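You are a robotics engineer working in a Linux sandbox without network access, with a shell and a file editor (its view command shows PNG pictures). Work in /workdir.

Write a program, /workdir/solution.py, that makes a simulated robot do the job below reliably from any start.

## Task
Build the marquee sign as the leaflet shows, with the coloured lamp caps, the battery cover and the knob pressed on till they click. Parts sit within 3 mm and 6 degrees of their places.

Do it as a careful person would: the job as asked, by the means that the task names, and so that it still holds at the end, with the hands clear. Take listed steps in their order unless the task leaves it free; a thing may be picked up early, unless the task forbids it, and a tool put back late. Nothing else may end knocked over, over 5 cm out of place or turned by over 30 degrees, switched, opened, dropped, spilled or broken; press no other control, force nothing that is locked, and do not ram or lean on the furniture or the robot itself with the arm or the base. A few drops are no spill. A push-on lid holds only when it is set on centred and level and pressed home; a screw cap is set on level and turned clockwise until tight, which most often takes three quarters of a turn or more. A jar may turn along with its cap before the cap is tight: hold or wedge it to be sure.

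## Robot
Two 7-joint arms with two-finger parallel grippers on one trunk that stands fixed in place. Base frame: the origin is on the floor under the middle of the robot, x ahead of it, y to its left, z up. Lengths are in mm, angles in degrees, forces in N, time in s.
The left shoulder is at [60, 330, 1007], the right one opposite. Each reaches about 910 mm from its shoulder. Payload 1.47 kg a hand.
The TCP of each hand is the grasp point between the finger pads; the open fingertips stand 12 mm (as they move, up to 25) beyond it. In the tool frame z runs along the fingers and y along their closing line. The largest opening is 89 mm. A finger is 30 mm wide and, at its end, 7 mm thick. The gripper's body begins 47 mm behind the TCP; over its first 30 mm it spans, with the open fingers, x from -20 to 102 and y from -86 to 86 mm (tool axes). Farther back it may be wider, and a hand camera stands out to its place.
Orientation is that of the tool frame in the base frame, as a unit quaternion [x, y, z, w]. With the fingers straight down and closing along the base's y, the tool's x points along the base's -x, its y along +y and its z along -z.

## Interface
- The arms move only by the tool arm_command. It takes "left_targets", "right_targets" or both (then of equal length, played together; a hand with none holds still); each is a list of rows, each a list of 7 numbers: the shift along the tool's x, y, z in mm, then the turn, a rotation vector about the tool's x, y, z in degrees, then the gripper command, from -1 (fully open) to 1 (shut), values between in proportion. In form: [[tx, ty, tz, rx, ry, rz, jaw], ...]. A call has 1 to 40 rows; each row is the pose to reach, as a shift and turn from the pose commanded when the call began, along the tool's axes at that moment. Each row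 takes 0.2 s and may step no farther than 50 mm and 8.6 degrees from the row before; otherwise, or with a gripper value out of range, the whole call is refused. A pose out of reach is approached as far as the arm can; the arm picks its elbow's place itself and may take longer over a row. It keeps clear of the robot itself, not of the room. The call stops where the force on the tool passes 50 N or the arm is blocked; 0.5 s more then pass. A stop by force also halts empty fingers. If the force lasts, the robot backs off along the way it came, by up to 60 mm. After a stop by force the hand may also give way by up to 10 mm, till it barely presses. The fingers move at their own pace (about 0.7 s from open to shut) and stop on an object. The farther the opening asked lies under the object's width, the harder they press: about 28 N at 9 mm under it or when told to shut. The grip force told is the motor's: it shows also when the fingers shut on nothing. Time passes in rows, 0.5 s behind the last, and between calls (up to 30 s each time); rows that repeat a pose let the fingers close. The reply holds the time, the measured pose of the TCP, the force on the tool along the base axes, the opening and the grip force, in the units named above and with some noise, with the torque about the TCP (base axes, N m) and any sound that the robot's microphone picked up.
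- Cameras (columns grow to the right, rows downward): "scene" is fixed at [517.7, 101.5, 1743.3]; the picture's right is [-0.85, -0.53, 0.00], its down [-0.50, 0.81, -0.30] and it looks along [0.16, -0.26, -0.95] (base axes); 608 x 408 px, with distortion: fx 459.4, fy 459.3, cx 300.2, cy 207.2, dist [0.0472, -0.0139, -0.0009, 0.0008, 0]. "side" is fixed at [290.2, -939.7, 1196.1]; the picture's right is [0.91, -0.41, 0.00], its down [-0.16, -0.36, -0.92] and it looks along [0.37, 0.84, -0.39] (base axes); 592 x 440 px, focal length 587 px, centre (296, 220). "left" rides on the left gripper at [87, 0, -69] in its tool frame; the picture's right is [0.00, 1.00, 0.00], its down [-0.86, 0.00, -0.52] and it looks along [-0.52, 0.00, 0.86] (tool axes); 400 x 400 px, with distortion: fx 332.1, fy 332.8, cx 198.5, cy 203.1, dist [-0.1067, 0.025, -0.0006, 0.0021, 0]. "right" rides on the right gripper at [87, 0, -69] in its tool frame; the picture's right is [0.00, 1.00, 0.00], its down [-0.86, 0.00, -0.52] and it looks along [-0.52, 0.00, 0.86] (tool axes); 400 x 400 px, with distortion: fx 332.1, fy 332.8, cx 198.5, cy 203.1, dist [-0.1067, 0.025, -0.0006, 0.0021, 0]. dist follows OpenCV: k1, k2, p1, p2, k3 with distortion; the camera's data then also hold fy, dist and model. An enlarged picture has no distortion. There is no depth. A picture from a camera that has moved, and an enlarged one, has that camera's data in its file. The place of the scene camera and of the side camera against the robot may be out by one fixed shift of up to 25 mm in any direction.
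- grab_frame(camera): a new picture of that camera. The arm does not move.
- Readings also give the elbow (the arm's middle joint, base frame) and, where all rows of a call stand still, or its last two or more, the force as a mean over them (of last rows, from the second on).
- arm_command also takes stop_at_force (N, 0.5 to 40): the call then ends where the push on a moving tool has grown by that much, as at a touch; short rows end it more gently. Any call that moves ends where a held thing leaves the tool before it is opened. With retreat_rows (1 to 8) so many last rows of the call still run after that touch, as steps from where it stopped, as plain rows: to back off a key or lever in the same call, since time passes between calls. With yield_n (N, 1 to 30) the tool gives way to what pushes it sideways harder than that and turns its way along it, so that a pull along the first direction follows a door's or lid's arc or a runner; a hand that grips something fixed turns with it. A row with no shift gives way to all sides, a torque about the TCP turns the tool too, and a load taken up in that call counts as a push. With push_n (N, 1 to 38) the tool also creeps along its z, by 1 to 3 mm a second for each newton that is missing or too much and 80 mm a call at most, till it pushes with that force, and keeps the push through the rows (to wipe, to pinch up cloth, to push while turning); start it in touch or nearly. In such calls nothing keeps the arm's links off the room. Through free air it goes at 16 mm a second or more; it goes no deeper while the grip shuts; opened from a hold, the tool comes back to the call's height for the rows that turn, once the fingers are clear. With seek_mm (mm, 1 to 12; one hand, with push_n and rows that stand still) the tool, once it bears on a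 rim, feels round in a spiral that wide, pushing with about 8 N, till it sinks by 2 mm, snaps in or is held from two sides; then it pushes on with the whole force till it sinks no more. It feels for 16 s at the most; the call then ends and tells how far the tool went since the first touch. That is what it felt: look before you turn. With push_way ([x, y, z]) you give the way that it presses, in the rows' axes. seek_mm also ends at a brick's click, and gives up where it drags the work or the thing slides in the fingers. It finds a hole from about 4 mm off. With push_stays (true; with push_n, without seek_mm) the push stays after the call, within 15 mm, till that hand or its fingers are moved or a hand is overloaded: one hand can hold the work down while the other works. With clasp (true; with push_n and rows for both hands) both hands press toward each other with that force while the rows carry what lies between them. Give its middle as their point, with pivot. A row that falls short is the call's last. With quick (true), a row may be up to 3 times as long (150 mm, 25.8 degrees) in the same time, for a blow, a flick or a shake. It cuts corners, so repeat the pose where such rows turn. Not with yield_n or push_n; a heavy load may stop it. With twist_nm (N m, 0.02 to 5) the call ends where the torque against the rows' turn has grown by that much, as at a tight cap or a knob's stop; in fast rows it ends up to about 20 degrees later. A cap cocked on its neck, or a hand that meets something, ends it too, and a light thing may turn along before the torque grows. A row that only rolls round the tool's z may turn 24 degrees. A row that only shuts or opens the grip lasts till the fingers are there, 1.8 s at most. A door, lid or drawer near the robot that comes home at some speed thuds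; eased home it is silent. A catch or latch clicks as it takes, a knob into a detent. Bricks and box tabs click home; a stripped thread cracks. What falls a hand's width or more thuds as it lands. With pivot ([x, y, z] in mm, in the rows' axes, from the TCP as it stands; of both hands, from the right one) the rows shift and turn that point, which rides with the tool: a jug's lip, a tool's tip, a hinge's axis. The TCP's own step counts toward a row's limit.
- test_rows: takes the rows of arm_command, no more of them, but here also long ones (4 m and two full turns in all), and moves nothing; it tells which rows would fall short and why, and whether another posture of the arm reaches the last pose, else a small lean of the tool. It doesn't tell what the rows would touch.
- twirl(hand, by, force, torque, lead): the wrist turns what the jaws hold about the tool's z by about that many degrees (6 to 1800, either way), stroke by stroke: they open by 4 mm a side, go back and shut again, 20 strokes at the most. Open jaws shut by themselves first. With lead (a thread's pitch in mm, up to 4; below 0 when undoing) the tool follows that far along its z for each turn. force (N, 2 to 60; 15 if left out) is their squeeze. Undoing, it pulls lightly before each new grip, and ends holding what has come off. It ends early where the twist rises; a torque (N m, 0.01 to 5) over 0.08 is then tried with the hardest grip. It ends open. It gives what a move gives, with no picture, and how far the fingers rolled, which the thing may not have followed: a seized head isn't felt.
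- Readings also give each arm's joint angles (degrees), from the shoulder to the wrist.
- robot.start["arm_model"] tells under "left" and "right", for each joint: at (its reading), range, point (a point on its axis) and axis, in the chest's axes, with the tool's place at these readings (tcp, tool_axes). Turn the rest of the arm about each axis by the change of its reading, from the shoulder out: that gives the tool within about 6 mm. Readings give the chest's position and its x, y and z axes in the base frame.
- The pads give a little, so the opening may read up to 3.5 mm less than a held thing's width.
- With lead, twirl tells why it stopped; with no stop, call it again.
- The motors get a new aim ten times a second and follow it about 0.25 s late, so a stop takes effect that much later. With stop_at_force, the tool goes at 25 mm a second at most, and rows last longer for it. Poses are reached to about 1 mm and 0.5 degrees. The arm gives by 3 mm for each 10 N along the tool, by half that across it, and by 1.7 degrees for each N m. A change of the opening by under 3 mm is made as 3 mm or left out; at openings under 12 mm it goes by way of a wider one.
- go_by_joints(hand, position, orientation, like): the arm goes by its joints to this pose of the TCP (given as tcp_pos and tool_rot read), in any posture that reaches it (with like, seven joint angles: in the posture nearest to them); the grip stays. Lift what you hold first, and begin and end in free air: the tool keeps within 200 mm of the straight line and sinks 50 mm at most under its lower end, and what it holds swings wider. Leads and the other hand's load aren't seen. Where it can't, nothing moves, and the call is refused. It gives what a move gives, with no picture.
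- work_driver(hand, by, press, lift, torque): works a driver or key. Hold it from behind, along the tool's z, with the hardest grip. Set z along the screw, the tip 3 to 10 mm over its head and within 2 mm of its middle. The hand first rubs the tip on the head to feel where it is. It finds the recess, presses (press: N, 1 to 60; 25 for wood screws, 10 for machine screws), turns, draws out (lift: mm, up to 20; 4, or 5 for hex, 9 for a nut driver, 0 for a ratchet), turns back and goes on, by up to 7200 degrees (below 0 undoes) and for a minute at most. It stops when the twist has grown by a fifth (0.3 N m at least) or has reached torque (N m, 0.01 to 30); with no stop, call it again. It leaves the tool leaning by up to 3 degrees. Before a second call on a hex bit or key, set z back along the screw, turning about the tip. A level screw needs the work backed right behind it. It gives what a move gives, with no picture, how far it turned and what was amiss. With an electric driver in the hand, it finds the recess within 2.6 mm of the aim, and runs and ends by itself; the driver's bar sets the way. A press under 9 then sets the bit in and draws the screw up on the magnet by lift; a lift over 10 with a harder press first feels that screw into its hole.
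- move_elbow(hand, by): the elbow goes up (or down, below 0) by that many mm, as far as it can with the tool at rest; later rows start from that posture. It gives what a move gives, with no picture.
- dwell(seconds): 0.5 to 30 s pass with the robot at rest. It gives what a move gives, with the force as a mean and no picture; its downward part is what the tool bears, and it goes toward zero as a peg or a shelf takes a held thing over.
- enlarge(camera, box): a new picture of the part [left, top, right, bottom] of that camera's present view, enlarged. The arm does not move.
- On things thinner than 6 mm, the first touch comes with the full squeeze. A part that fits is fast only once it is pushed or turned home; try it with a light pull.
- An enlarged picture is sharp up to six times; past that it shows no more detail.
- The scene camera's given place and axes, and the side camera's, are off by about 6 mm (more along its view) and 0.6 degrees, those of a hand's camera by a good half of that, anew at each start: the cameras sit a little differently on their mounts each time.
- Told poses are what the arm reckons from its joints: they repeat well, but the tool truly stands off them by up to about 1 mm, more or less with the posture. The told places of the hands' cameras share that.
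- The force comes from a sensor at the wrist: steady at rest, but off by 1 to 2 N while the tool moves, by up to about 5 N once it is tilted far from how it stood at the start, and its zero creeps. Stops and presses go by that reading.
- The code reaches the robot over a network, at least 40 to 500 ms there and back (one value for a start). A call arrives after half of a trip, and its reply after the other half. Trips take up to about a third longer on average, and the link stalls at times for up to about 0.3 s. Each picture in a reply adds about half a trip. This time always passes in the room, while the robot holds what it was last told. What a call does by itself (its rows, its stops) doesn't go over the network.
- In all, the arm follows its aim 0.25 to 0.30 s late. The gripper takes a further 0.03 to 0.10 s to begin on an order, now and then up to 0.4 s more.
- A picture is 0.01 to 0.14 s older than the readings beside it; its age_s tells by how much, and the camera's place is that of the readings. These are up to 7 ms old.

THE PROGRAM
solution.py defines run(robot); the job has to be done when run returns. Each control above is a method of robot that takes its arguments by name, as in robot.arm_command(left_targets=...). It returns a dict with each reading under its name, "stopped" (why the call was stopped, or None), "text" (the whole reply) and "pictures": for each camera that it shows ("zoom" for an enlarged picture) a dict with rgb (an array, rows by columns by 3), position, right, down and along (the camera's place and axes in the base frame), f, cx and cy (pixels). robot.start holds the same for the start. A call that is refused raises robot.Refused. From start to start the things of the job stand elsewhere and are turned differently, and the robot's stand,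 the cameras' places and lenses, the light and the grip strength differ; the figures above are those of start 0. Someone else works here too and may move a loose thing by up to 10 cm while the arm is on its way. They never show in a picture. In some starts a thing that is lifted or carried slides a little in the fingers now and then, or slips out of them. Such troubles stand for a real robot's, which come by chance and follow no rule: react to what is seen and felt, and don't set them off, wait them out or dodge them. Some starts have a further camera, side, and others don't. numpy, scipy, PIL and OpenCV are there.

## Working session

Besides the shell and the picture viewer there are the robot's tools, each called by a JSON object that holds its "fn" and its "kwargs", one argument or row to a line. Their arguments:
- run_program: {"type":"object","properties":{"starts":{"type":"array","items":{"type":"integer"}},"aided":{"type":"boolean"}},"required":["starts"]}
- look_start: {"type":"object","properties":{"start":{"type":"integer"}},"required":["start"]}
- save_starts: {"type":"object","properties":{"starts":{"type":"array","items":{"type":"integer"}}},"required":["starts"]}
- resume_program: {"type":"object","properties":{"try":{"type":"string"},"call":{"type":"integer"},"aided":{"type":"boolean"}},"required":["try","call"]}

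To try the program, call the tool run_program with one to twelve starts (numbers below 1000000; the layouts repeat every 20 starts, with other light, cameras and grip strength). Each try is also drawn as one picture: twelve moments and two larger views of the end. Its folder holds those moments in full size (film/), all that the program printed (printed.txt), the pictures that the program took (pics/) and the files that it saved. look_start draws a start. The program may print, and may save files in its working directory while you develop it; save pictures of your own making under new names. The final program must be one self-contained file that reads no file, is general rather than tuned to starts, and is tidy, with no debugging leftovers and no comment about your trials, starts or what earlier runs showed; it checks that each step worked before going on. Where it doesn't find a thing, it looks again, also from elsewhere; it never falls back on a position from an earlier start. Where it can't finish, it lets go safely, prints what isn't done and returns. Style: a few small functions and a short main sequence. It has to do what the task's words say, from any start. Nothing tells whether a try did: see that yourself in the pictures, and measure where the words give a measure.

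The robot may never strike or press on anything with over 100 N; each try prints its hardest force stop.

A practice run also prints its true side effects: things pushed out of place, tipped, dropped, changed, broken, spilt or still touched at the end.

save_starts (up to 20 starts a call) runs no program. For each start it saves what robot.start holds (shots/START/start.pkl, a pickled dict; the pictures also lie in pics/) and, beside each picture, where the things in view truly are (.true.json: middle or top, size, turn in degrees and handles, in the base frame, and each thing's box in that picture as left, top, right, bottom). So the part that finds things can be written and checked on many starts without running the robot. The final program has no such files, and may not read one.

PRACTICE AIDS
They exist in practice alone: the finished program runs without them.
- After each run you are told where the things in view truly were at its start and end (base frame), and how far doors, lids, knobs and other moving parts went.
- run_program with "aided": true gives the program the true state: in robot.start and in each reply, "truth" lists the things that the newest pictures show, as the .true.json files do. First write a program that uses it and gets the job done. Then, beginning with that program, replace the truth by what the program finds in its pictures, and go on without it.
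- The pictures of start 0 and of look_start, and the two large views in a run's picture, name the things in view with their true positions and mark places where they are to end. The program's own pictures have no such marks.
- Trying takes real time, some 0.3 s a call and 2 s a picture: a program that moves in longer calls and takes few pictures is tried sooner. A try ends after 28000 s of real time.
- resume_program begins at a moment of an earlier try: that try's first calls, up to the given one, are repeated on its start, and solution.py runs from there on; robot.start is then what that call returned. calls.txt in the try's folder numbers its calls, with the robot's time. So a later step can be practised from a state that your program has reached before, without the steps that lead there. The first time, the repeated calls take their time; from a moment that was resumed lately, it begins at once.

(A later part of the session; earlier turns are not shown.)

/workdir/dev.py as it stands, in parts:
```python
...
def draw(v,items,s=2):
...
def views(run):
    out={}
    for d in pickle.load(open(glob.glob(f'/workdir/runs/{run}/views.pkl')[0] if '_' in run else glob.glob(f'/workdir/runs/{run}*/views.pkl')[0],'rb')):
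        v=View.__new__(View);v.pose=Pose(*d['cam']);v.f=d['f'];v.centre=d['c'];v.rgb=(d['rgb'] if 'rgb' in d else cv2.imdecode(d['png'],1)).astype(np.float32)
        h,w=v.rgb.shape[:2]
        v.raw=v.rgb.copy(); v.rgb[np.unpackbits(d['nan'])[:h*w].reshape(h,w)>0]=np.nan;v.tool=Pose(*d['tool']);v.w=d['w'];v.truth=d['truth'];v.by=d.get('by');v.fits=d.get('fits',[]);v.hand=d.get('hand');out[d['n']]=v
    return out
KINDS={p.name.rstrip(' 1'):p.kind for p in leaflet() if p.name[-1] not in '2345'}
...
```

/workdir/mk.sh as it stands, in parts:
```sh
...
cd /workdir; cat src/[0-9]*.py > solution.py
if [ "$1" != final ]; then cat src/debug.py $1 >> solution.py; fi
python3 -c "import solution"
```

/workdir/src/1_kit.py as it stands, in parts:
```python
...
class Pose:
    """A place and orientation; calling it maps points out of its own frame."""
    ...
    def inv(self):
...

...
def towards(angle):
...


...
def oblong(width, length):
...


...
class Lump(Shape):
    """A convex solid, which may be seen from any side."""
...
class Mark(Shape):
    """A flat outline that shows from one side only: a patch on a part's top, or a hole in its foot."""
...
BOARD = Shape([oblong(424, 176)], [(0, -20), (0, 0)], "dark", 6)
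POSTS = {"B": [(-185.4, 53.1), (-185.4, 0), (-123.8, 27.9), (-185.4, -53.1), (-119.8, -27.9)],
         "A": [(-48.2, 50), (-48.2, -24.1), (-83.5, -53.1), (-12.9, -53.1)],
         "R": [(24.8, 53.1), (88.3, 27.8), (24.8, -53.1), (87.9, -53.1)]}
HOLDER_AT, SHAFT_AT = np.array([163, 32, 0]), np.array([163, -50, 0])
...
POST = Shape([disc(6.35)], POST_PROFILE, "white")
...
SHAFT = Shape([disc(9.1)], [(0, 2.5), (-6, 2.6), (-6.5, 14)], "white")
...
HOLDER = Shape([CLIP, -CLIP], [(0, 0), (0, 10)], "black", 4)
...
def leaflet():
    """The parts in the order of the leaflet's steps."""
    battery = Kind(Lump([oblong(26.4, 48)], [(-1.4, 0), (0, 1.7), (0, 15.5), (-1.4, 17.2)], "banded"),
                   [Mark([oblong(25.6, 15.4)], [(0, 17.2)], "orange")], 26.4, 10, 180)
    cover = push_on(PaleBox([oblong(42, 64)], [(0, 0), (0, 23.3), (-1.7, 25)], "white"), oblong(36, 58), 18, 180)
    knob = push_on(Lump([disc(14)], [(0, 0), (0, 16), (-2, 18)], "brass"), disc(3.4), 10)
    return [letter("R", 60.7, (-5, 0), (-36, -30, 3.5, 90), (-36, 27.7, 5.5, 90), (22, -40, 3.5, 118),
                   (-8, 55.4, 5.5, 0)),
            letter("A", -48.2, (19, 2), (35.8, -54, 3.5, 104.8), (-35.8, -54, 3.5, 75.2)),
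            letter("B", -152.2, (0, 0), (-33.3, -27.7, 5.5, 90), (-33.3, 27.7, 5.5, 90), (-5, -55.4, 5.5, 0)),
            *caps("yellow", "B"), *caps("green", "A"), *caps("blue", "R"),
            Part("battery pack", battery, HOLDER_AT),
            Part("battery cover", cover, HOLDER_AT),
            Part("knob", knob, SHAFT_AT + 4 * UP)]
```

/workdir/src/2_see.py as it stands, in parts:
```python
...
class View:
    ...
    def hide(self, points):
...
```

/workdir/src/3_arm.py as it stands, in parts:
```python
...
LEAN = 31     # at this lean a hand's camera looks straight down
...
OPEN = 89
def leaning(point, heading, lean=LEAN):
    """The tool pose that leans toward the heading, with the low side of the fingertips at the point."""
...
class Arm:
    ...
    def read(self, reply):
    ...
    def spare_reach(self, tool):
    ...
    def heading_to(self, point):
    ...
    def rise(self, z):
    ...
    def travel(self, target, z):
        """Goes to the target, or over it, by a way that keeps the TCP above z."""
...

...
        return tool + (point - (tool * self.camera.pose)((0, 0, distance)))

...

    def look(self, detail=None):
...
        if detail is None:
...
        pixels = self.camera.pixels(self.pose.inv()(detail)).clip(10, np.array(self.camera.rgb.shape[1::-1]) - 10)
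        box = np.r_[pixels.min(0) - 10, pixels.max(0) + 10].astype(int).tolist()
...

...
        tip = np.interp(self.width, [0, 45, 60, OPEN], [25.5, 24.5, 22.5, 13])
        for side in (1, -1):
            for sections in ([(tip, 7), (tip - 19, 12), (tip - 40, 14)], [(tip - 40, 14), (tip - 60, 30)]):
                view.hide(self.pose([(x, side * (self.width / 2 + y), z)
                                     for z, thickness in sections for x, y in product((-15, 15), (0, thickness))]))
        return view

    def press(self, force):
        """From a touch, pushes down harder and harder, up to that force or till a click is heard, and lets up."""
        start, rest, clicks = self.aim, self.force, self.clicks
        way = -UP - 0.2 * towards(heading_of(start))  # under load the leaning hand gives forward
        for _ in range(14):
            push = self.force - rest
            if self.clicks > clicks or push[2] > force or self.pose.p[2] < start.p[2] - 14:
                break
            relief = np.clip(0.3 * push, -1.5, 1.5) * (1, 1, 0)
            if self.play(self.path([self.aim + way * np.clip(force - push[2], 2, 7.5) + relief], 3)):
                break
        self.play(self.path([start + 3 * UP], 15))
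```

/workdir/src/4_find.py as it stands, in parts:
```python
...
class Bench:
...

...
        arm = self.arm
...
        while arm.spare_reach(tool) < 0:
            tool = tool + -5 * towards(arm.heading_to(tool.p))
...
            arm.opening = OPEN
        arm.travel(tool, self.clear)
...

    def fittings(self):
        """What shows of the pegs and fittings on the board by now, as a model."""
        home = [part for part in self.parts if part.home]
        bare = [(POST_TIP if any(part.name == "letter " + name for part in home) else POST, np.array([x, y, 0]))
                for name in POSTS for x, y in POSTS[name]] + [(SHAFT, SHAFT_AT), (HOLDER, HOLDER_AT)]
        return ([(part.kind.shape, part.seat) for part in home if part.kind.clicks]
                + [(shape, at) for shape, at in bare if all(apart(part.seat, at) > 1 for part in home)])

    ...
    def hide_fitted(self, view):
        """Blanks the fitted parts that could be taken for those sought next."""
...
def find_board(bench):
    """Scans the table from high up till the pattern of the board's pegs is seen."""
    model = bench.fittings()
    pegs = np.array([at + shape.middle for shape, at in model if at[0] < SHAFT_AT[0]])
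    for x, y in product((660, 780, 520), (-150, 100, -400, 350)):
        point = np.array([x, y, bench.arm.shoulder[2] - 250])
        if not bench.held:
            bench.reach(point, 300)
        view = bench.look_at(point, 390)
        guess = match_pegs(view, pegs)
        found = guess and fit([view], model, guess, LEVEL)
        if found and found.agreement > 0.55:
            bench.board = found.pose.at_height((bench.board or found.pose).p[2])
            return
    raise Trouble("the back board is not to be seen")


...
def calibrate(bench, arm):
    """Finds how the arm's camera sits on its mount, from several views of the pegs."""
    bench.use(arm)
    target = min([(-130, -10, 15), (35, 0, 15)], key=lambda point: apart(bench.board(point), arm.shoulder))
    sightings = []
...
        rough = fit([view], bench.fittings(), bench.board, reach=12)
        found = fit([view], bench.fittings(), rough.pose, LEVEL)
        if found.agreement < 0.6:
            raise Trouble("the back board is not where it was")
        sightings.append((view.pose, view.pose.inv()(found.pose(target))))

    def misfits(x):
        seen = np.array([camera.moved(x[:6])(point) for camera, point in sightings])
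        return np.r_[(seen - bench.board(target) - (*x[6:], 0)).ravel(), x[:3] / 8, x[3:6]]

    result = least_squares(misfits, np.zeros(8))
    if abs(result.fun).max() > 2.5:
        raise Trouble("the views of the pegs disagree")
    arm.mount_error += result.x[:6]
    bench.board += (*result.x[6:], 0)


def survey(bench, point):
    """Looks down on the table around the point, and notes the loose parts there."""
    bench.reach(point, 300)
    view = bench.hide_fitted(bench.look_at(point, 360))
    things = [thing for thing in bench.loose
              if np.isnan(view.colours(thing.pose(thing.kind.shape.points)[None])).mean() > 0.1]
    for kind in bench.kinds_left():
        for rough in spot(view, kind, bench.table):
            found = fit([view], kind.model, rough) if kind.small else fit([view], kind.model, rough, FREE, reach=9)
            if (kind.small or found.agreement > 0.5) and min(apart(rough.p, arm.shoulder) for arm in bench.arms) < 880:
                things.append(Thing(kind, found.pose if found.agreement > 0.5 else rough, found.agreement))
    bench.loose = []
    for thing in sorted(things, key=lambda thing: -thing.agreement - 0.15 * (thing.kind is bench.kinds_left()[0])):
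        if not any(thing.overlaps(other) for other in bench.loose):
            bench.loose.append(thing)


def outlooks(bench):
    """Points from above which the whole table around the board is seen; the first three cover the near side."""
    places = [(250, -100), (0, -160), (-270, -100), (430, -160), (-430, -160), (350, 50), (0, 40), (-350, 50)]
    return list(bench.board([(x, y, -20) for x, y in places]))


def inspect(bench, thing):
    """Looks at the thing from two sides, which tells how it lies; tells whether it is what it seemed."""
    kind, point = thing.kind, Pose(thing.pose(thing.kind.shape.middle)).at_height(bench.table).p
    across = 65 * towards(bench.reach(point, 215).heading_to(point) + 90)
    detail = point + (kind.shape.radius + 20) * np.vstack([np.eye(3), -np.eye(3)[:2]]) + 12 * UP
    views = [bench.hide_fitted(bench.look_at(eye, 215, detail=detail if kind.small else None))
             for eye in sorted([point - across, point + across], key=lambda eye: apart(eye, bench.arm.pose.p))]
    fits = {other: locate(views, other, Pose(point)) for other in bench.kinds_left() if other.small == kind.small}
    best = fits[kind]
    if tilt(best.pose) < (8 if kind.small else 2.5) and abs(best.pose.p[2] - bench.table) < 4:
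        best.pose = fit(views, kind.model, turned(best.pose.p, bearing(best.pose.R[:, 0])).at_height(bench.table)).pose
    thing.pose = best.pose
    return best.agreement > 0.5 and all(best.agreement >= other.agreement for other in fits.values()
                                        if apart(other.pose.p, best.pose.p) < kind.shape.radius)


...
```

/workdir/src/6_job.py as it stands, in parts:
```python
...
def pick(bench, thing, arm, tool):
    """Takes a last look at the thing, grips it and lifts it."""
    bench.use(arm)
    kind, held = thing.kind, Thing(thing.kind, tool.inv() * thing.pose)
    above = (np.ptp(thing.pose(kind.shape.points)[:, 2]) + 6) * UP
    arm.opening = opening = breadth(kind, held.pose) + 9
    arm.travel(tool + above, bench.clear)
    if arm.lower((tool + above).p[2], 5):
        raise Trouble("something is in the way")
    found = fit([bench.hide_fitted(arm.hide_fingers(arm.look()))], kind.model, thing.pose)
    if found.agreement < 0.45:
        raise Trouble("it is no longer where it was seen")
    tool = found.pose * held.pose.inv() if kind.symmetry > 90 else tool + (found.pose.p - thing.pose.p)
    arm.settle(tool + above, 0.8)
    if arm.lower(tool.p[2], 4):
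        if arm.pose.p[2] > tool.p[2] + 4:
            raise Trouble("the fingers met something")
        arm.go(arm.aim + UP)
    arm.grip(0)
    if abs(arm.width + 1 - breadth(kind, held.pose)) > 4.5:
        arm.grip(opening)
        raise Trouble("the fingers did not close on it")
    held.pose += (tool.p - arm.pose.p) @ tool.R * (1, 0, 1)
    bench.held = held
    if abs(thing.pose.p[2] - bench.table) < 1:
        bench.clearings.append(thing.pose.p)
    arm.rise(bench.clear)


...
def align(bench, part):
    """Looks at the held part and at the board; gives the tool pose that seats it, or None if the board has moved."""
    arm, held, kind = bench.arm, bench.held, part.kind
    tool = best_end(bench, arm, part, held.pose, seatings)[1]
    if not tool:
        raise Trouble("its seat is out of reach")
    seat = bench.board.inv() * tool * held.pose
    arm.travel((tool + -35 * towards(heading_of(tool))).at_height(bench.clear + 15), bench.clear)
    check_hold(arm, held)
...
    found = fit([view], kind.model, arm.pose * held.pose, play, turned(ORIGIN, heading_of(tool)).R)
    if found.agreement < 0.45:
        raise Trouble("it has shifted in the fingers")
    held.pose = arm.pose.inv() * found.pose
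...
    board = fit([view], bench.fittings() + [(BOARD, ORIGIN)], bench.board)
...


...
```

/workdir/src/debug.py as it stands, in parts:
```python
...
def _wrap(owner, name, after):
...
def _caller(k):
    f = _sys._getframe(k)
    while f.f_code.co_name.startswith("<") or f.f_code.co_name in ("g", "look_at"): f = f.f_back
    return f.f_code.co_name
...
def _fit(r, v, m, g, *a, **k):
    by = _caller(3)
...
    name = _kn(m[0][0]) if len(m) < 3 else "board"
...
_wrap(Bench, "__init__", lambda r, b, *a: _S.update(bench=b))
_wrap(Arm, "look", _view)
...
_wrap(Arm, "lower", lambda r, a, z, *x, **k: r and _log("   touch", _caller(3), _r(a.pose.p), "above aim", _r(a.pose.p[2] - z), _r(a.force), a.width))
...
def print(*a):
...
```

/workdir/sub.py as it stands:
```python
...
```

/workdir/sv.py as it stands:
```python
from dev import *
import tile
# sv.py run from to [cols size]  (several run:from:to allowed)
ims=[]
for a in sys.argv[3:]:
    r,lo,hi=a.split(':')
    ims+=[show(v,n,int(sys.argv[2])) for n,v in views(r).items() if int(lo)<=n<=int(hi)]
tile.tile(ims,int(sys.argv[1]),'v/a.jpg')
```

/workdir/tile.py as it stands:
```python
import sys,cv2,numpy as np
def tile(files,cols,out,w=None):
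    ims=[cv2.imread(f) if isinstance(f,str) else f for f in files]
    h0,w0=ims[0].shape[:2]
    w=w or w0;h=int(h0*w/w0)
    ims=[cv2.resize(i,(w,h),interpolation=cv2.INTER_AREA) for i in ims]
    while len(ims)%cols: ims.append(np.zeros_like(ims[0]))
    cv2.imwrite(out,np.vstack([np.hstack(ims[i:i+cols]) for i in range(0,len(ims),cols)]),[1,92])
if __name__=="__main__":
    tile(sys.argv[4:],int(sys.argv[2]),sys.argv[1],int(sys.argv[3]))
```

```bash
cd /workdir && python3 - <<'E'
def sub(p,a,b):
    s=open(p).read(); assert a in s,(p,a); open(p,'w').write(s.replace(a,b))
sub('src/1_kit.py','''Lump([oblong(26.2, 48)], [(0, 0.5), (0, 16.5), (-1, 17.5)], "banded"),
                   [Mark([oblong(26.4, 15.6)], [(0, 17.5)], "orange")]''','''Lump([oblong(26.4, 48)], [(-1.4, 0), (0, 1.7), (0, 15.5), (-1.4, 17.2)], "banded"),
                   [Mark([oblong(25.6, 15.4)], [(0, 17.2)], "orange")]''')
s=open('src/3_arm.py').read()
a=s.index('    def look('); b=s.index('    def press(')
s=s[:a]+'''    def look(self, detail=None):
        """A view from the hand's camera; enlarged around the detail's points, if they are given."""
        if detail is None:
            return self.view(self.robot.grab_frame(camera=self.hand)["pictures"][self.hand])
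        pixels = self.camera.pixels(self.pose.inv()(detail)).clip(10, np.array(self.camera.rgb.shape[1::-1]) - 10)
        box = np.r_[pixels.min(0) - 10, pixels.max(0) + 10].astype(int).tolist()
        return self.view(self.robot.enlarge(camera=self.hand, box=box)["pictures"]["zoom"])

    def hide_fingers(self, view):
        tip = np.interp(self.width, [0, 45, 60, OPEN], [25.5, 24.5, 22.5, 13])
        for side in (1, -1):
            for sections in ([(tip, 7), (tip - 19, 12), (tip - 40, 14)], [(tip - 40, 14), (tip - 60, 30)]):
                view.hide(self.pose([(x, side * (self.width / 2 + y), z)
                                     for z, thickness in sections for x, y in product((-15, 15), (0, thickness))]))
        return view

'''+s[b:]
open('src/3_arm.py','w').write(s)
s=open('src/4_find.py').read()
a=s.index('    def hover('); b=s.index('    def fittings(')
s=s[:a]+'''    def look_at(self, point, distance, turn=0, detail=None):
        """A view straight down on the point, as nearly as the arm reaches."""
        arm = self.arm
        tool = arm.vantage(point, distance, arm.heading_to(point) + turn)
        while arm.spare_reach(tool) < 0:
            tool = tool + -5 * towards(arm.heading_to(tool.p))
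        arm.rise(self.clear)
        if not self.held:
            arm.opening = OPEN
        arm.travel(tool, self.clear)
        return arm.hide_fingers(arm.look(detail))

'''+s[b:]
open('src/4_find.py','w').write(s)
F='src/4_find.py'
sub(F,'bench.hover(point, 390).look()','bench.look_at(point, 390)')
sub(F,'''    for distance, turn, lean in ((320, 0, LEAN), (190, -40, LEAN), (180, 0, LEAN), (190, 40, LEAN)):
        view = bench.hover(bench.board(target), distance, turn, lean).look()''','''    for distance, turn in ((320, 0), (190, -40), (180, 0), (190, 40)):
        view = bench.look_at(bench.board(target), distance, turn)''')
sub(F,'bench.hover(point, 360).look()','bench.look_at(point, 360)')
sub(F,'bench.hover(eye, 215).look(detail if kind.small else None)','bench.look_at(eye, 215, detail=detail if kind.small else None)')
sub(F,'(240, -90), (0, -160), (-280, -90), (430, -60), (-430, -60), (150, 60), (-150, 60)','(250, -100), (0, -160), (-270, -100), (430, -160), (-430, -160), (350, 50), (0, 40), (-350, 50)')
sub('src/3_arm.py','''    def vantage(self, point, distance, heading, lean=LEAN):
        """The pose from which the camera looks at the point."""
        tool = leaning(point, heading, lean)''','''    def vantage(self, point, distance, heading):
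        """The pose from which the camera looks down on the point."""
        tool = leaning(point, heading)''')
J='src/6_job.py'
sub(J,'bench.hide_fitted(arm.look())','bench.hide_fitted(arm.hide_fingers(arm.look()))')
sub(J,'''    view = arm.look()
    play = np.array([5, 3, 1.5, 0, 2, 1] if kind.symmetry > 90 else [5, 3, 0, 0, 0, 0])
''','''    view = arm.look() if kind.small else arm.hide_fingers(arm.look())
    play = np.array([5, 3, 0, 0, 0, 0] if kind.small else [5, 3, 1.5, 0, 2, 1])
''')
sub(J,'    view.hide(found.pose(kind.shape.points))','    arm.hide_fingers(view).hide(found.pose(kind.shape.points))')
sub('src/debug.py','f.f_code.co_name == "g"','f.f_code.co_name in ("g", "look_at")')
sub('src/debug.py','''    if by in ("survey", "locate"): return''','''    if by in ("survey", "locate", "calibrate"): return''')
sub('src/debug.py','''_wrap(Arm, "look", _view)''','''_wrap(Arm, "look", _view)
_wrap(View, "hide", lambda r, v, *a: v.rec.update(nan=np.packbits(np.isnan(v.rgb[..., 0]))))''')
sub('dev.py','''        v.rgb[np.unpackbits''','''        v.raw=v.rgb.copy(); v.rgb[np.unpackbits''')
open('sub.py','w').write('''def sub(p,a,b):
    s=open(p).read(); assert a in s,(p,a); open(p,'w').write(s.replace(a,b))
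def cut(p,a,b,new):
    s=open(p).read(); i=s.index(a); j=s.index(b,i) if b else len(s); open(p,'w').write(s[:i]+new+s[j:])
K,S,A,F,P,J,D=['/workdir/src/'+n+'.py' for n in '1_kit 2_see 3_arm 4_find 5_plan 6_job debug'.split()]
''')
E
./mk.sh exp/tail.py
```

```text
(no output)
```

{"fn": "run_program", "kwargs": {
  "starts": [1,2],
  "aided": true
}}

```text
start 1: the program ran to its end; ended at 448 s after 280 calls; force stops 0; side effects: none; picture: runs/011_start1/film.png
truly, at the start (base frame, mm): walnut back board middle [763.0, -180.0, 766.0], turned -90.0 degrees; letter b middle [795.0, 120.0, 752.0], turned -90.0 degrees; letter a middle [627.0, 120.0, 752.0], turned -90.0 degrees; letter r middle [795.0, -483.0, 752.0], turned -90.0 degrees; battery pack middle [660.0, -445.0, 753.0], turned -90.0 degrees; yellow lamp cap middle [571.0, 0.0, 756.0], turned -90.0 degrees; yellow lamp cap middle [571.0, -300.0, 756.0], turned -90.0 degrees; yellow lamp cap middle [627.0, -210.0, 756.0], turned -90.0 degrees; yellow lamp cap middle [571.0, -120.0, 756.0], turned -90.0 degrees; yellow lamp cap middle [627.0, -30.0, 756.0], turned -90.0 degrees; green lamp cap middle [627.0, -330.0, 756.0], turned -90.0 degrees; green lamp cap middle [571.0, -240.0, 756.0], turned -90.0 degrees; green lamp cap middle [627.0, -150.0, 756.0], turned -90.0 degrees; green lamp cap middle [571.0, -60.0, 756.0], turned -90.0 degrees; blue lamp cap middle [571.0, -360.0, 756.0], turned -90.0 degrees; blue lamp cap middle [627.0, -270.0, 756.0], turned -90.0 degrees
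truly, at the end (base frame, mm): walnut back board middle [763.0, -180.0, 766.0], turned -90.0 degrees; letter b middle [795.0, 120.0, 752.0], turned -90.0 degrees; letter a middle [627.0, 120.0, 752.0], turned -90.0 degrees; letter r middle [795.0, -483.0, 752.0], turned -90.0 degrees; battery pack middle [796.0, -342.0, 773.0], turned -90.0 degrees; yellow lamp cap middle [571.0, 0.0, 756.0], turned -90.0 degrees; yellow lamp cap middle [571.0, -300.0, 756.0], turned -90.0 degrees; yellow lamp cap middle [627.0, -210.0, 756.0], turned -90.0 degrees; yellow lamp cap middle [571.0, -120.0, 756.0], turned -90.0 degrees; yellow lamp cap middle [627.0, -30.0, 756.0], turned -90.0 degrees; green lamp cap middle [627.0, -330.0, 756.0], turned -90.0 degrees; green lamp cap middle [571.0, -240.0, 756.0], turned -90.0 degrees; green lamp cap middle [627.0, -150.0, 756.0], turned -90.0 degrees; green lamp cap middle [571.0, -60.0, 756.0], turned -90.0 degrees; blue lamp cap middle [571.0, -360.0, 756.0], turned -90.0 degrees; blue lamp cap middle [627.0, -270.0, 756.0], turned -90.0 degrees
retry battery pack stopped in row 4 (right hand): the held thing left the tool; the commanded pose is now the measured one
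retry battery cover it has to be laid down and gripped anew
retry battery cover it has to be laid down and gripped anew
retry battery cover it has to be laid down and gripped anew
retry battery cover it has to be laid down and gripped anew
retry battery cover it has to be laid down and gripped anew
retry battery cover it has to be laid down and gripped anew
retry battery cover it has to be laid down and gripped anew

start 2: the program ran to its end; ended at 492 s after 304 calls; force stops 0; side effects: none; picture: runs/011_start2/film.png
truly, at the start (base frame, mm): walnut back board middle [763.0, -180.0, 766.0], turned -90.0 degrees; letter b middle [795.0, 119.0, 752.0], turned -90.0 degrees; letter a middle [627.0, 120.0, 752.0], turned -90.0 degrees; letter r middle [795.0, -484.0, 752.0], turned -90.0 degrees; battery pack middle [660.0, -445.0, 753.0], turned -90.0 degrees; yellow lamp cap middle [571.0, 0.0, 756.0], turned -90.0 degrees; yellow lamp cap middle [571.0, -300.0, 756.0], turned -90.0 degrees; yellow lamp cap middle [627.0, -210.0, 756.0], turned -90.0 degrees; yellow lamp cap middle [571.0, -120.0, 756.0], turned -90.0 degrees; yellow lamp cap middle [627.0, -30.0, 756.0], turned -90.0 degrees; green lamp cap middle [627.0, -330.0, 756.0], turned -90.0 degrees; green lamp cap middle [571.0, -240.0, 756.0], turned -90.0 degrees; green lamp cap middle [627.0, -150.0, 756.0], turned -90.0 degrees; green lamp cap middle [571.0, -60.0, 756.0], turned -90.0 degrees; blue lamp cap middle [571.0, -360.0, 756.0], turned -90.0 degrees; blue lamp cap middle [627.0, -270.0, 756.0], turned -90.0 degrees
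truly, at the end (base frame, mm): walnut back board middle [763.0, -180.0, 766.0], turned -90.0 degrees; letter b middle [795.0, 119.0, 752.0], turned -90.0 degrees; letter a middle [627.0, 120.0, 752.0], turned -90.0 degrees; letter r middle [795.0, -484.0, 752.0], turned -90.0 degrees; battery pack middle [654.0, -443.0, 768.0], turned -102.0 degrees; yellow lamp cap middle [571.0, 0.0, 756.0], turned -90.0 degrees; yellow lamp cap middle [571.0, -300.0, 756.0], turned -90.0 degrees; yellow lamp cap middle [627.0, -210.0, 756.0], turned -90.0 degrees; yellow lamp cap middle [571.0, -120.0, 756.0], turned -90.0 degrees; yellow lamp cap middle [627.0, -30.0, 756.0], turned -90.0 degrees; green lamp cap middle [627.0, -330.0, 756.0], turned -90.0 degrees; green lamp cap middle [571.0, -240.0, 756.0], turned -90.0 degrees; green lamp cap middle [627.0, -150.0, 756.0], turned -90.0 degrees; green lamp cap middle [571.0, -60.0, 756.0], turned -90.0 degrees; blue lamp cap middle [571.0, -360.0, 756.0], turned -90.0 degrees; blue lamp cap middle [627.0, -270.0, 756.0], turned -90.0 degrees
retry battery pack stopped in row 5 (right hand): the held thing left the tool; the commanded pose is now the measured one
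retry battery pack it has to be laid down and gripped anew
retry battery pack it is not to be seen
retry battery pack it is not to be seen
retry battery pack it is not to be seen
retry battery pack it is not to be seen
retry battery pack it is not to be seen
retry battery pack it is not to be seen
retry battery pack it is not to be seen
retry battery pack it is not to be seen
Stopped at battery pack: it is not to be seen
```

```bash
cd /workdir; tail -n +9 runs/011_start1/log.txt | cut -c1-190 | sed -n '1,62p'; echo ...; tail -32 runs/011_start1/log.txt | cut -c1-190; echo; tail -n +9 runs/011_start2/log.txt | cut -c1-190 | head -30; python3 sv.py 5 280 011_start1:45:112 011_start2:45:75
```

```text
[32 57s] survey left [663.0, 91.0, 744.0] battery pack 660,-444 0.94; battery cover 654,-520 1.00; knob 571,-119 1.00; knob 579,-429 0.92; knob 627,-209 0.71; knob 570,1 0.71; knob 628,-30 0
[37 64s]    locate battery pack [660.3, -444.6, 742.6] yaw 90.0 tilt 2.9 ag 0.87 ev 116 [('battery pa', 660.0, -445.0, 753.0, -90.0, 0)]
[37 64s]    fit inspect battery pack [660.3, -444.2, 743.6] yaw 90.0 tilt 0.0 ag 0.76 ev 82 d [-0.1, 0.4, 0.0] [('battery pa', 660.0, -445.0, 753.0, -90.0, 0)]
[37 64s] battery pack FOUND [660.3, -444.2, 743.6] yaw 90.0 tilt 0.0 [('battery pa', 660.0, -445.0, 753.0, -90.0, 0)]
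[37 64s]    plan seatings ('right', '[658.7, -444.2, 774.2] h 0 l 31')
[40 71s]    fit pick battery pack [660.1, -444.1, 743.6] yaw 89.4 tilt 0.0 ag 0.92 ev 66 d [-0.2, 0.1, 0.0] [('battery pa', 660.0, -445.0, 753.0, -90.0, 0)]
[44 77s]    STOPPED stopped in row 4 (right hand): the held thing left the tool; the commanded pose is now the measured one [658.3, -444.7, 849.0]
[44 77s]   !! pick stopped in row 4 (right hand): the held thing left the tool; the commanded pose is now the measured one
[44 77s] PRINT retry battery pack stopped in row 4 (right hand): the held thing left the tool; the commanded pose is now the measured one
[46 79s] survey right [658.0, -445.0, 744.0] battery pack 666,-446 0.96; knob 571,-119 1.00; battery cover 655,-520 1.00; knob 580,-429 0.88; knob 627,-209 0.71; knob 570,1 0.71; knob 628,-3
[50 83s]    locate battery pack [666.3, -446.0, 743.5] yaw 89.9 tilt 2.8 ag 0.88 ev 120 [('battery pa', 666.0, -446.0, 753.0, -90.0, 0)]
[50 83s]    fit inspect battery pack [666.2, -445.5, 743.6] yaw 89.8 tilt 0.0 ag 0.85 ev 108 d [-0.0, 0.5, 0.0] [('battery pa', 666.0, -446.0, 753.0, -90.0, 0)]
[50 83s] battery pack FOUND [666.2, -445.5, 743.6] yaw 89.8 tilt 0.0 [('battery pa', 666.0, -446.0, 753.0, -90.0, 0)]
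[50 83s]    plan seatings ('right', '[664.7, -445.5, 774.2] h 0 l 31')
[53 89s]    fit pick battery pack [666.2, -445.4, 743.6] yaw 89.9 tilt 0.0 ag 0.91 ev 64 d [-0.1, 0.1, 0.0] [('battery pa', 666.0, -446.0, 753.0, -90.0, 0)]
[57 95s]    picked 26.4
[59 98s]    fit align battery pack [758.9, -342.4, 832.9] yaw 89.9 tilt 0.2 ag 0.95 ev 70 d [0.3, 0.5, 0.0] [('battery pa', 759.0, -343.0, 842.0, -90.0, 0)]
[59 98s]    fit align board [762.1, -178.8, 763.6] yaw -89.6 tilt 0.0 ag 0.66 ev 41 d [-0.3, 0.8, -0.0] 
[64 105s]    touch set_down [793.3, -342.4, 805.2] above aim 15.0 [-0.6, 0.4, 0.4] 26.4
[67 112s]    touch set_down [792.7, -342.3, 796.0] above aim 5.8 [-0.1, 0.2, 0.2] 26.4
[68 113s]    released [792.7, -342.3, 796.0] h 0 l 31 [-3.0, 47.0, 2.0, 90.0, -0.0, 12.0, -2.0]
[73 120s]    touch feel [795.5, -341.6, 810.2] above aim 15.5 [-0.3, 0.3, 0.7] 0.0
[73 120s]    feel 0.5
[73 120s] DONE battery pack
[78 126s]    locate battery cover [655.3, -518.5, 741.8] yaw 90.0 tilt 8.3 ag 0.81 ev 56 []
[78 126s] battery cover FOUND [655.3, -518.5, 741.8] yaw 90.0 tilt 8.3 []
[78 126s]    plan restings ('right', '[653.7, -520.3, 774.2] h 0 l 31')
[81 131s]    fit pick battery cover [655.3, -516.5, 741.8] yaw 89.9 tilt 8.3 ag 0.88 ev 36 d [-0.0, 1.9, 0.0] []
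[85 138s]    picked 42.0
[85 138s]   !! fit_part it has to be laid down and gripped anew
[85 138s] PRINT retry battery cover it has to be laid down and gripped anew
[89 149s]    released [658.7, -443.7, 773.2] h -11 l 31 [-11.0, 33.0, 0.0, 122.0, 1.0, -6.0, -1.0]
[92 152s] survey right [659.0, -444.0, 744.0] battery cover 660,-444 1.00; knob 571,-119 1.00; knob 579,-429 0.88; knob 627,-209 0.71; knob 570,1 0.71; knob 628,-30 0.54; knob 570,-299 0.50
[96 158s]    locate battery cover [660.6, -442.8, 741.6] yaw 79.4 tilt 9.0 ag 0.86 ev 64 []
[96 158s] battery cover FOUND [660.6, -442.8, 741.6] yaw 79.4 tilt 9.0 []
[96 158s]    plan restings ('right', '[658.6, -444.4, 774.2] h -11 l 31')
[99 163s]    fit pick battery cover [661.0, -440.6, 741.6] yaw 79.2 tilt 9.0 ag 0.85 ev 34 d [0.3, 2.2, 0.0] []
[103 170s]    picked 42.0
[103 170s]   !! fit_part it has to be laid down and gripped anew
[103 170s] PRINT retry battery cover it has to be laid down and gripped anew
[107 181s]    released [658.8, -443.6, 774.5] h -11 l 31 [-11.0, 33.0, 0.0, 122.0, 0.0, -6.0, 0.0]
[110 185s] survey right [659.0, -444.0, 744.0] battery cover 659,-443 1.00; knob 571,-119 1.00; knob 579,-429 0.90; knob 627,-209 0.71; knob 570,1 0.71; knob 628,-30 0.54; knob 570,-299 0.50
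[114 190s]    locate battery cover [660.6, -441.9, 741.9] yaw 79.9 tilt 9.5 ag 0.85 ev 63 []
[114 190s] battery cover FOUND [660.6, -441.9, 741.9] yaw 79.9 tilt 9.5 []
[114 190s]    plan restings ('right', '[658.4, -443.6, 774.2] h -10 l 31')
[117 195s]    fit pick battery cover [661.2, -440.0, 741.9] yaw 79.9 tilt 9.5 ag 0.83 ev 32 d [0.6, 1.9, 0.0] []
[121 203s]    picked 42.0
[121 203s]   !! fit_part it has to be laid down and gripped anew
[121 203s] PRINT retry battery cover it has to be laid down and gripped anew
[125 212s]    released [659.9, -443.7, 774.9] h -11 l 31 [-11.0, 33.0, -0.0, 122.0, -2.0, -7.0, 1.0]
[128 216s] survey right [660.0, -444.0, 744.0] battery cover 660,-443 1.00; knob 571,-119 1.00; knob 580,-429 0.85; knob 627,-209 0.71; knob 570,1 0.71; knob 628,-30 0.54; knob 570,-299 0.50
[132 220s]    locate battery cover [660.9, -442.5, 739.9] yaw 80.2 tilt 9.3 ag 0.84 ev 62 []
[132 220s] battery cover FOUND [660.9, -442.5, 739.9] yaw 80.2 tilt 9.3 []
[132 220s]    plan restings ('right', '[658.8, -444.2, 774.2] h -10 l 31')
[135 224s]    fit pick battery cover [660.5, -439.8, 739.9] yaw 80.0 tilt 9.3 ag 0.88 ev 36 d [-0.4, 2.7, 0.0] []
[139 231s]    picked 42.0
[139 231s]   !! fit_part it has to be laid down and gripped anew
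[139 231s] PRINT retry battery cover it has to be laid down and gripped anew
[143 241s]    released [659.2, -443.5, 775.4] h -11 l 31 [-11.0, 33.0, -0.0, 122.0, -1.0, -6.0, 1.0]
[146 244s] survey right [659.0, -444.0, 744.0] battery cover 662,-443 0.98; knob 571,-119 1.00; knob 579,-429 0.92; knob 627,-209 0.71; knob 570,1 0.71; knob 628,-30 0.54; knob 570,-299 0.50
[150 248s]    locate battery cover [662.3, -442.4, 741.8] yaw 79.4 tilt 8.6 ag 0.84 ev 62 []
[150 248s] battery cover FOUND [662.3, -442.4, 741.8] yaw 79.4 tilt 8.6 []
...
[211 347s]    picked 42.0
[213 348s]    fit align battery cover [760.0, -340.7, 832.7] yaw 90.5 tilt 0.2 ag 0.62 ev 12 d [-0.0, 1.4, 0.0] []
[213 348s]    fit align board [765.6, -176.8, 763.6] yaw -90.1 tilt 0.0 ag 0.65 ev 20 d [3.6, 2.1, 0.0] 
[217 355s]    touch set_down [796.3, -341.5, 804.8] above aim 14.9 [-0.7, 0.5, 0.5] 42.0
[220 360s]    touch set_down [795.7, -341.1, 804.9] above aim 15.0 [-0.8, 0.5, 0.7] 42.0
[223 366s]    touch set_down [796.0, -341.1, 804.8] above aim 14.9 [-0.9, 0.5, 0.6] 42.0
[226 372s]    touch set_down [796.5, -340.9, 804.5] above aim 14.6 [-0.7, 0.3, 0.3] 42.0
[229 378s]    touch set_down [796.1, -340.9, 804.2] above aim 14.3 [-0.9, 0.3, 0.8] 42.0
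[234 384s]    fit align battery cover [762.2, -340.5, 832.9] yaw 90.1 tilt 0.0 ag 0.60 ev 9 d [0.2, -0.8, 0.0] []
[234 384s]    fit align board [763.6, -177.8, 763.6] yaw -90.4 tilt 0.0 ag 0.60 ev 13 d [-2.1, -1.1, -0.0] 
[238 392s]    touch set_down [793.5, -341.8, 795.1] above aim 5.2 [-0.2, 0.4, 1.0] 42.0
[239 393s]    released [792.6, -341.6, 795.1] h -1 l 31 [-2.0, 47.0, 2.0, 90.0, -4.0, 12.0, 3.0]
[243 398s]    touch feel [794.9, -340.7, 820.1] above aim 11.6 [-0.6, 0.7, 0.8] 0.0
[243 398s]    feel 2.6
[245 401s]    heard snap [-2.7, 0.5, 13.1]
[246 402s] DONE battery cover
[251 407s]    locate knob [580.2, -429.3, 744.4] yaw -4.7 tilt 0.5 ag 0.85 ev 68 []
[251 407s]    fit inspect knob [580.1, -429.4, 743.6] yaw -4.3 tilt 0.0 ag 0.88 ev 72 d [-0.1, -0.1, 0.0] []
[251 407s] knob FOUND [580.1, -429.4, 743.6] yaw -4.3 tilt 0.0 []
[251 407s]    plan seatings ('right', '[578.6, -429.1, 774.2] h -10 l 31')
[254 412s]    fit pick knob [579.6, -429.1, 743.6] yaw -10.7 tilt 0.0 ag 0.65 ev 14 d [-0.5, 0.3, 0.0] []
[258 418s]    picked 27.2
[260 419s]    fit align knob [677.3, -341.6, 833.2] yaw 9.7 tilt 0.3 ag 0.83 ev 32 d [-0.5, 1.3, 0.0] []
[260 419s]    fit align board [763.1, -178.1, 763.6] yaw -90.1 tilt 0.0 ag 0.75 ev 78 d [-0.5, -0.3, 0.0] 
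[265 426s]    touch set_down [711.5, -342.2, 809.9] above aim 15.4 [-0.9, 0.6, -0.2] 27.2
[268 432s]    touch set_down [711.3, -342.2, 799.9] above aim 5.4 [-1.1, 0.7, 0.4] 27.2
[269 433s]    released [711.3, -342.2, 799.9] h 4 l 31 [-8.0, 35.0, 7.0, 113.0, -2.0, 1.0, -6.0]
[274 439s]    touch feel [712.9, -340.9, 816.9] above aim 11.4 [-0.9, 0.5, 0.8] 0.0
[274 439s]    feel 2.4
[277 443s]    heard snap [-6.4, 0.7, 24.5]
[278 444s] DONE knob
[280 448s] wall 758 from 13:13:09 cpu 11 views 57

[32 55s] survey left [663.0, 90.0, 744.0] battery pack 661,-445 0.87; battery cover 656,-521 1.00; knob 580,-430 0.88; knob 571,0 0.83; knob 571,-120 0.62; knob 629,-211 0.62; knob 628,-30 0
[37 62s]    locate battery pack [660.8, -445.5, 744.3] yaw 90.4 tilt 2.6 ag 0.88 ev 118 [('battery pa', 660.0, -445.0, 753.0, -90.0, 0)]
[37 62s]    fit inspect battery pack [660.8, -444.9, 743.8] yaw 90.3 tilt 0.0 ag 0.85 ev 108 d [0.0, 0.6, 0.0] [('battery pa', 660.0, -445.0, 753.0, -90.0, 0)]
[37 62s] battery pack FOUND [660.8, -444.9, 743.8] yaw 90.3 tilt 0.0 [('battery pa', 660.0, -445.0, 753.0, -90.0, 0)]
[37 62s]    plan seatings ('right', '[659.3, -444.9, 774.4] h 0 l 31')
[40 68s]    fit pick battery pack [660.4, -445.3, 743.8] yaw 89.9 tilt 0.0 ag 0.83 ev 52 d [-0.4, -0.4, 0.0] [('battery pa', 660.0, -445.0, 753.0, -90.0, 0)]
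[44 75s]    picked 26.2
[45 77s]    STOPPED stopped in row 5 (right hand): the held thing left the tool; the commanded pose is now the measured one [759.7, -341.8, 862.7]
[45 77s]   !! fit_part stopped in row 5 (right hand): the held thing left the tool; the commanded pose is now the measured one
[45 77s] PRINT retry battery pack stopped in row 5 (right hand): the held thing left the tool; the commanded pose is now the measured one
[47 78s] survey right [760.0, -342.0, 744.0] battery cover 656,-521 1.00; knob 580,-431 0.92; knob 571,0 0.83; battery pack 744,-333 0.68; knob 627,-209 0.67; knob 569,-300 0.64; knob 571,-1
[51 84s]    locate battery pack [746.0, -334.1, 787.7] yaw -71.6 tilt 165.7 ag 0.79 ev 56 [('battery pa', 747.0, -334.0, 779.0, -72.0, 14)]
[51 84s] battery pack FOUND [746.0, -334.1, 787.7] yaw -71.6 tilt 165.7 [('battery pa', 747.0, -334.0, 779.0, -72.0, 14)]
[51 84s]    plan restings ('right', '[748.1, -334.0, 798.3] h 19 l 0')
[54 88s]    fit pick battery pack [746.3, -333.6, 787.7] yaw -71.7 tilt 165.7 ag 0.69 ev 18 d [0.3, 0.5, 0.0] [('battery pa', 747.0, -334.0, 779.0, -72.0, 14)]
[58 95s]    picked 26.9
[58 95s]   !! fit_part it has to be laid down and gripped anew
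[58 95s] PRINT retry battery pack it has to be laid down and gripped anew
[61 106s]    touch let_go [643.8, -441.3, 782.0] above aim 8.3 [-0.5, -1.5, 0.9] 26.9
[62 107s]    released [643.5, -441.3, 782.3] h -11 l 60 [-25.0, 46.0, 17.0, 131.0, 5.0, -57.0, -14.0]
[65 111s] survey right [644.0, -441.0, 744.0] battery cover 656,-522 1.00; knob 580,-430 0.90; knob 571,0 0.83; knob 627,-209 0.67; knob 569,-300 0.64; knob 571,-120 0.62; knob 628,-30 0.52
[67 113s] survey right [665.0, -430.0, 744.0] battery cover 655,-521 1.00; knob 580,-430 0.92; knob 571,0 0.83; knob 627,-209 0.67; knob 571,-120 0.62; knob 628,-30 0.52; knob 571,-302 0.48
[69 116s] survey right [606.0, -610.0, 744.0] knob 580,-430 0.92; knob 571,0 0.83; battery pack 486,-693 0.61; battery cover 655,-521 0.69; knob 627,-209 0.67; knob 571,-120 0.62; knob 628,-
[73 120s]    fit inspect battery pack [493.8, -552.1, 743.8] yaw 0.1 tilt 0.0 ag 0.21 ev -92 d [-3.0, -4.2, 0.0] []
[77 125s]    fit inspect battery pack [481.1, -691.1, 743.8] yaw -5.2 tilt 0.0 ag 0.12 ev -118 d [-5.0, 2.3, 0.0] []
[81 128s]    fit inspect battery pack [458.3, -759.4, 743.8] yaw -3.4 tilt 0.0 ag 0.10 ev -124 d [2.0, -7.6, 0.0] []
[83 132s] survey right [815.0, -529.0, 744.0] battery cover 655,-522 0.98; knob 580,-430 0.92; knob 571,0 0.83; knob 627,-209 0.67; knob 571,-120 0.62; knob 628,-30 0.52; knob 571,-302 0.48
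[85 136s] survey right [604.0, -180.0, 744.0] battery cover 655,-522 0.98; knob 580,-430 0.92; knob 628,-210 0.85; knob 627,-30 0.75; knob 571,-120 0.56; knob 572,-300 0.48; knob 572,-2 0.44
[87 140s] survey right [804.0, -179.0, 744.0] battery cover 655,-522 0.98; knob 580,-430 0.92; knob 627,-211 0.92; knob 627,-30 0.75; knob 571,-120 0.56; knob 572,-300 0.48; knob 572,-2 0.44
[89 144s] survey right [663.0, 90.0, 744.0] battery cover 655,-522 0.98; knob 580,-430 0.92; knob 627,-211 0.92; knob 572,-1 0.85; knob 569,-121 0.68; knob 630,-31 0.54; knob 572,-300 0.48; 
```

View /workdir/v/a.jpg

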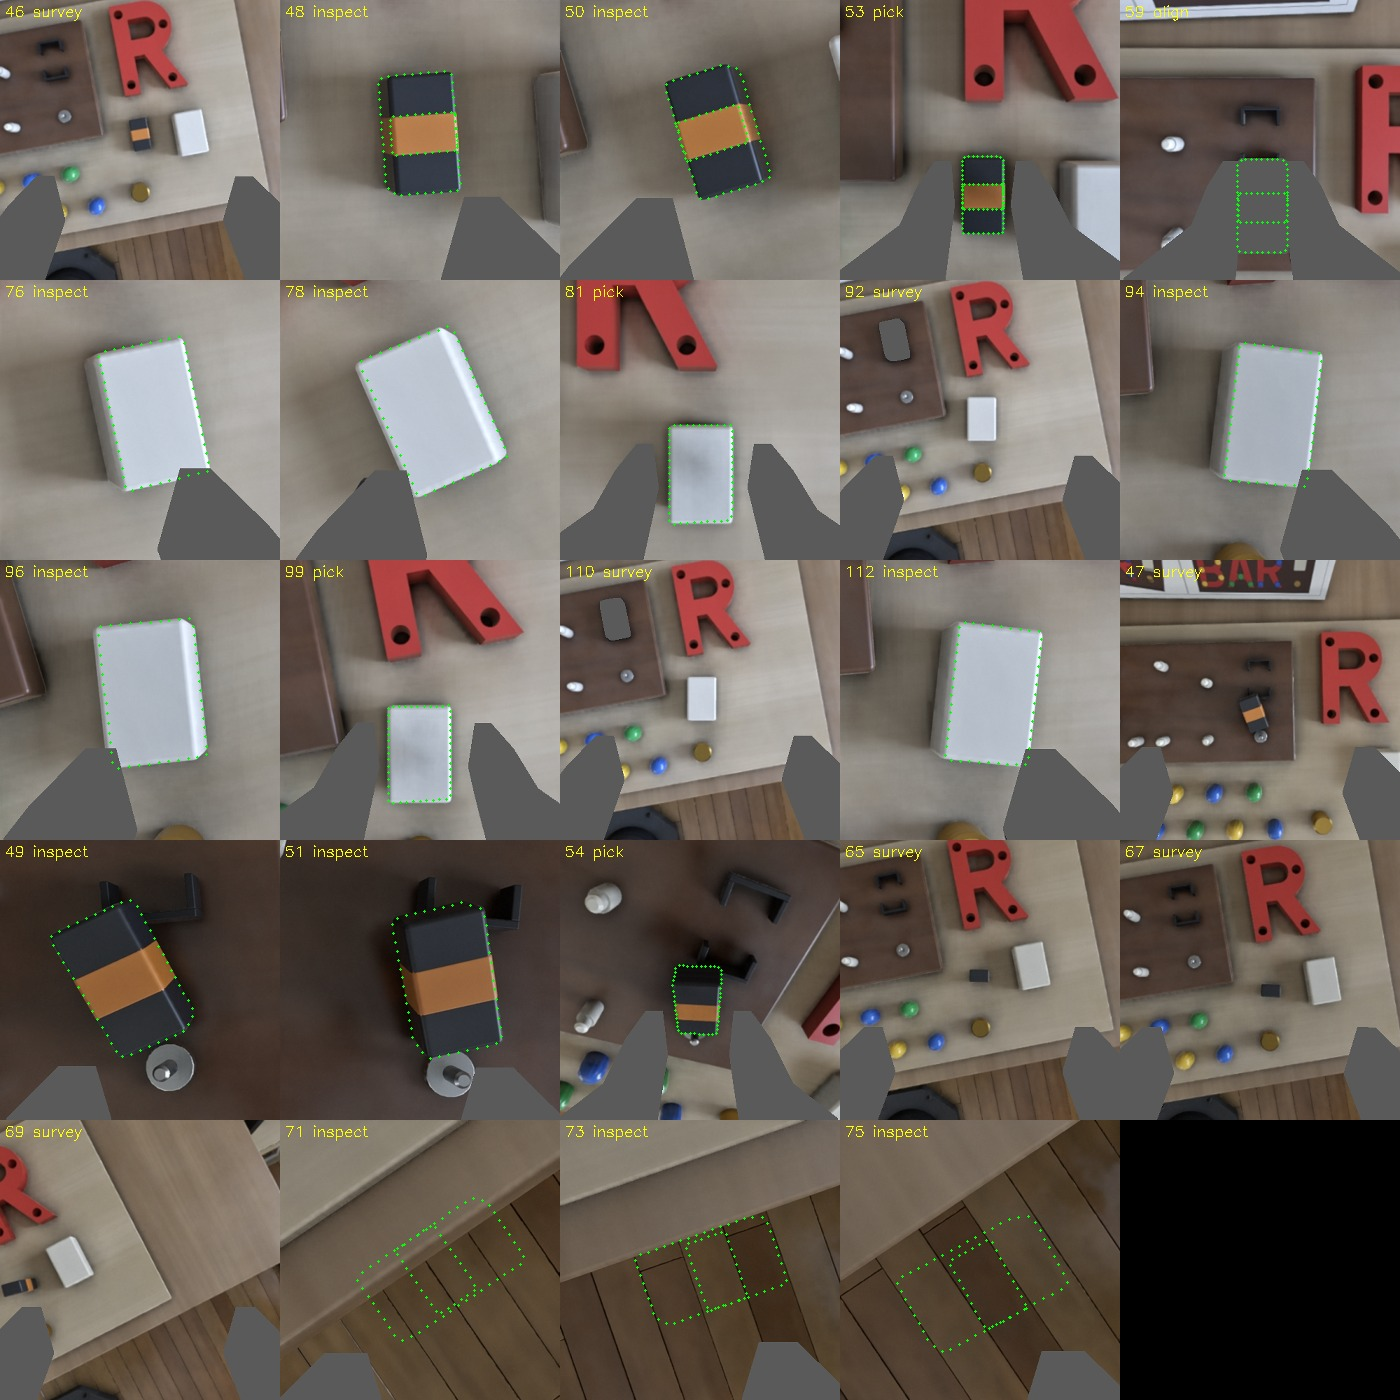

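```bash
cd /workdir && cat > t6.py <<'E'
from dev import *
import tile
V=views('011_start1')
ims=[]
for n in (59,213,234,260):
    v=V[n]; f=[x for x in v.fits if x[0]=='board'][0]; B=Pose(f[1],f[2]); h=v.fits[0]
    v.rgb=v.raw
    items=[(BOARD,B),(SHAFT,B*Pose(SHAFT_AT)),(HOLDER,B*Pose(HOLDER_AT)),(KINDS[h[0]].shape,Pose(h[1],h[2]))]+[(POST,B*Pose((x,y,0))) for x,y in POSTS['R']]
    ims.append(draw(v,items,1.8)[100:]); print(B(HOLDER_AT),B(SHAFT_AT))
tile.tile(ims,2,'v/a.jpg')
E
python3 t6.py
```

```text
[ 795.26 -341.6   763.63] [ 713.26 -342.19  763.63]
[ 797.47 -339.79  763.63] [ 715.47 -339.71  763.63]
[ 794.47 -341.05  763.63] [ 712.47 -340.49  763.63]
[ 794.82 -341.14  763.63] [ 712.82 -341.02  763.63]
```

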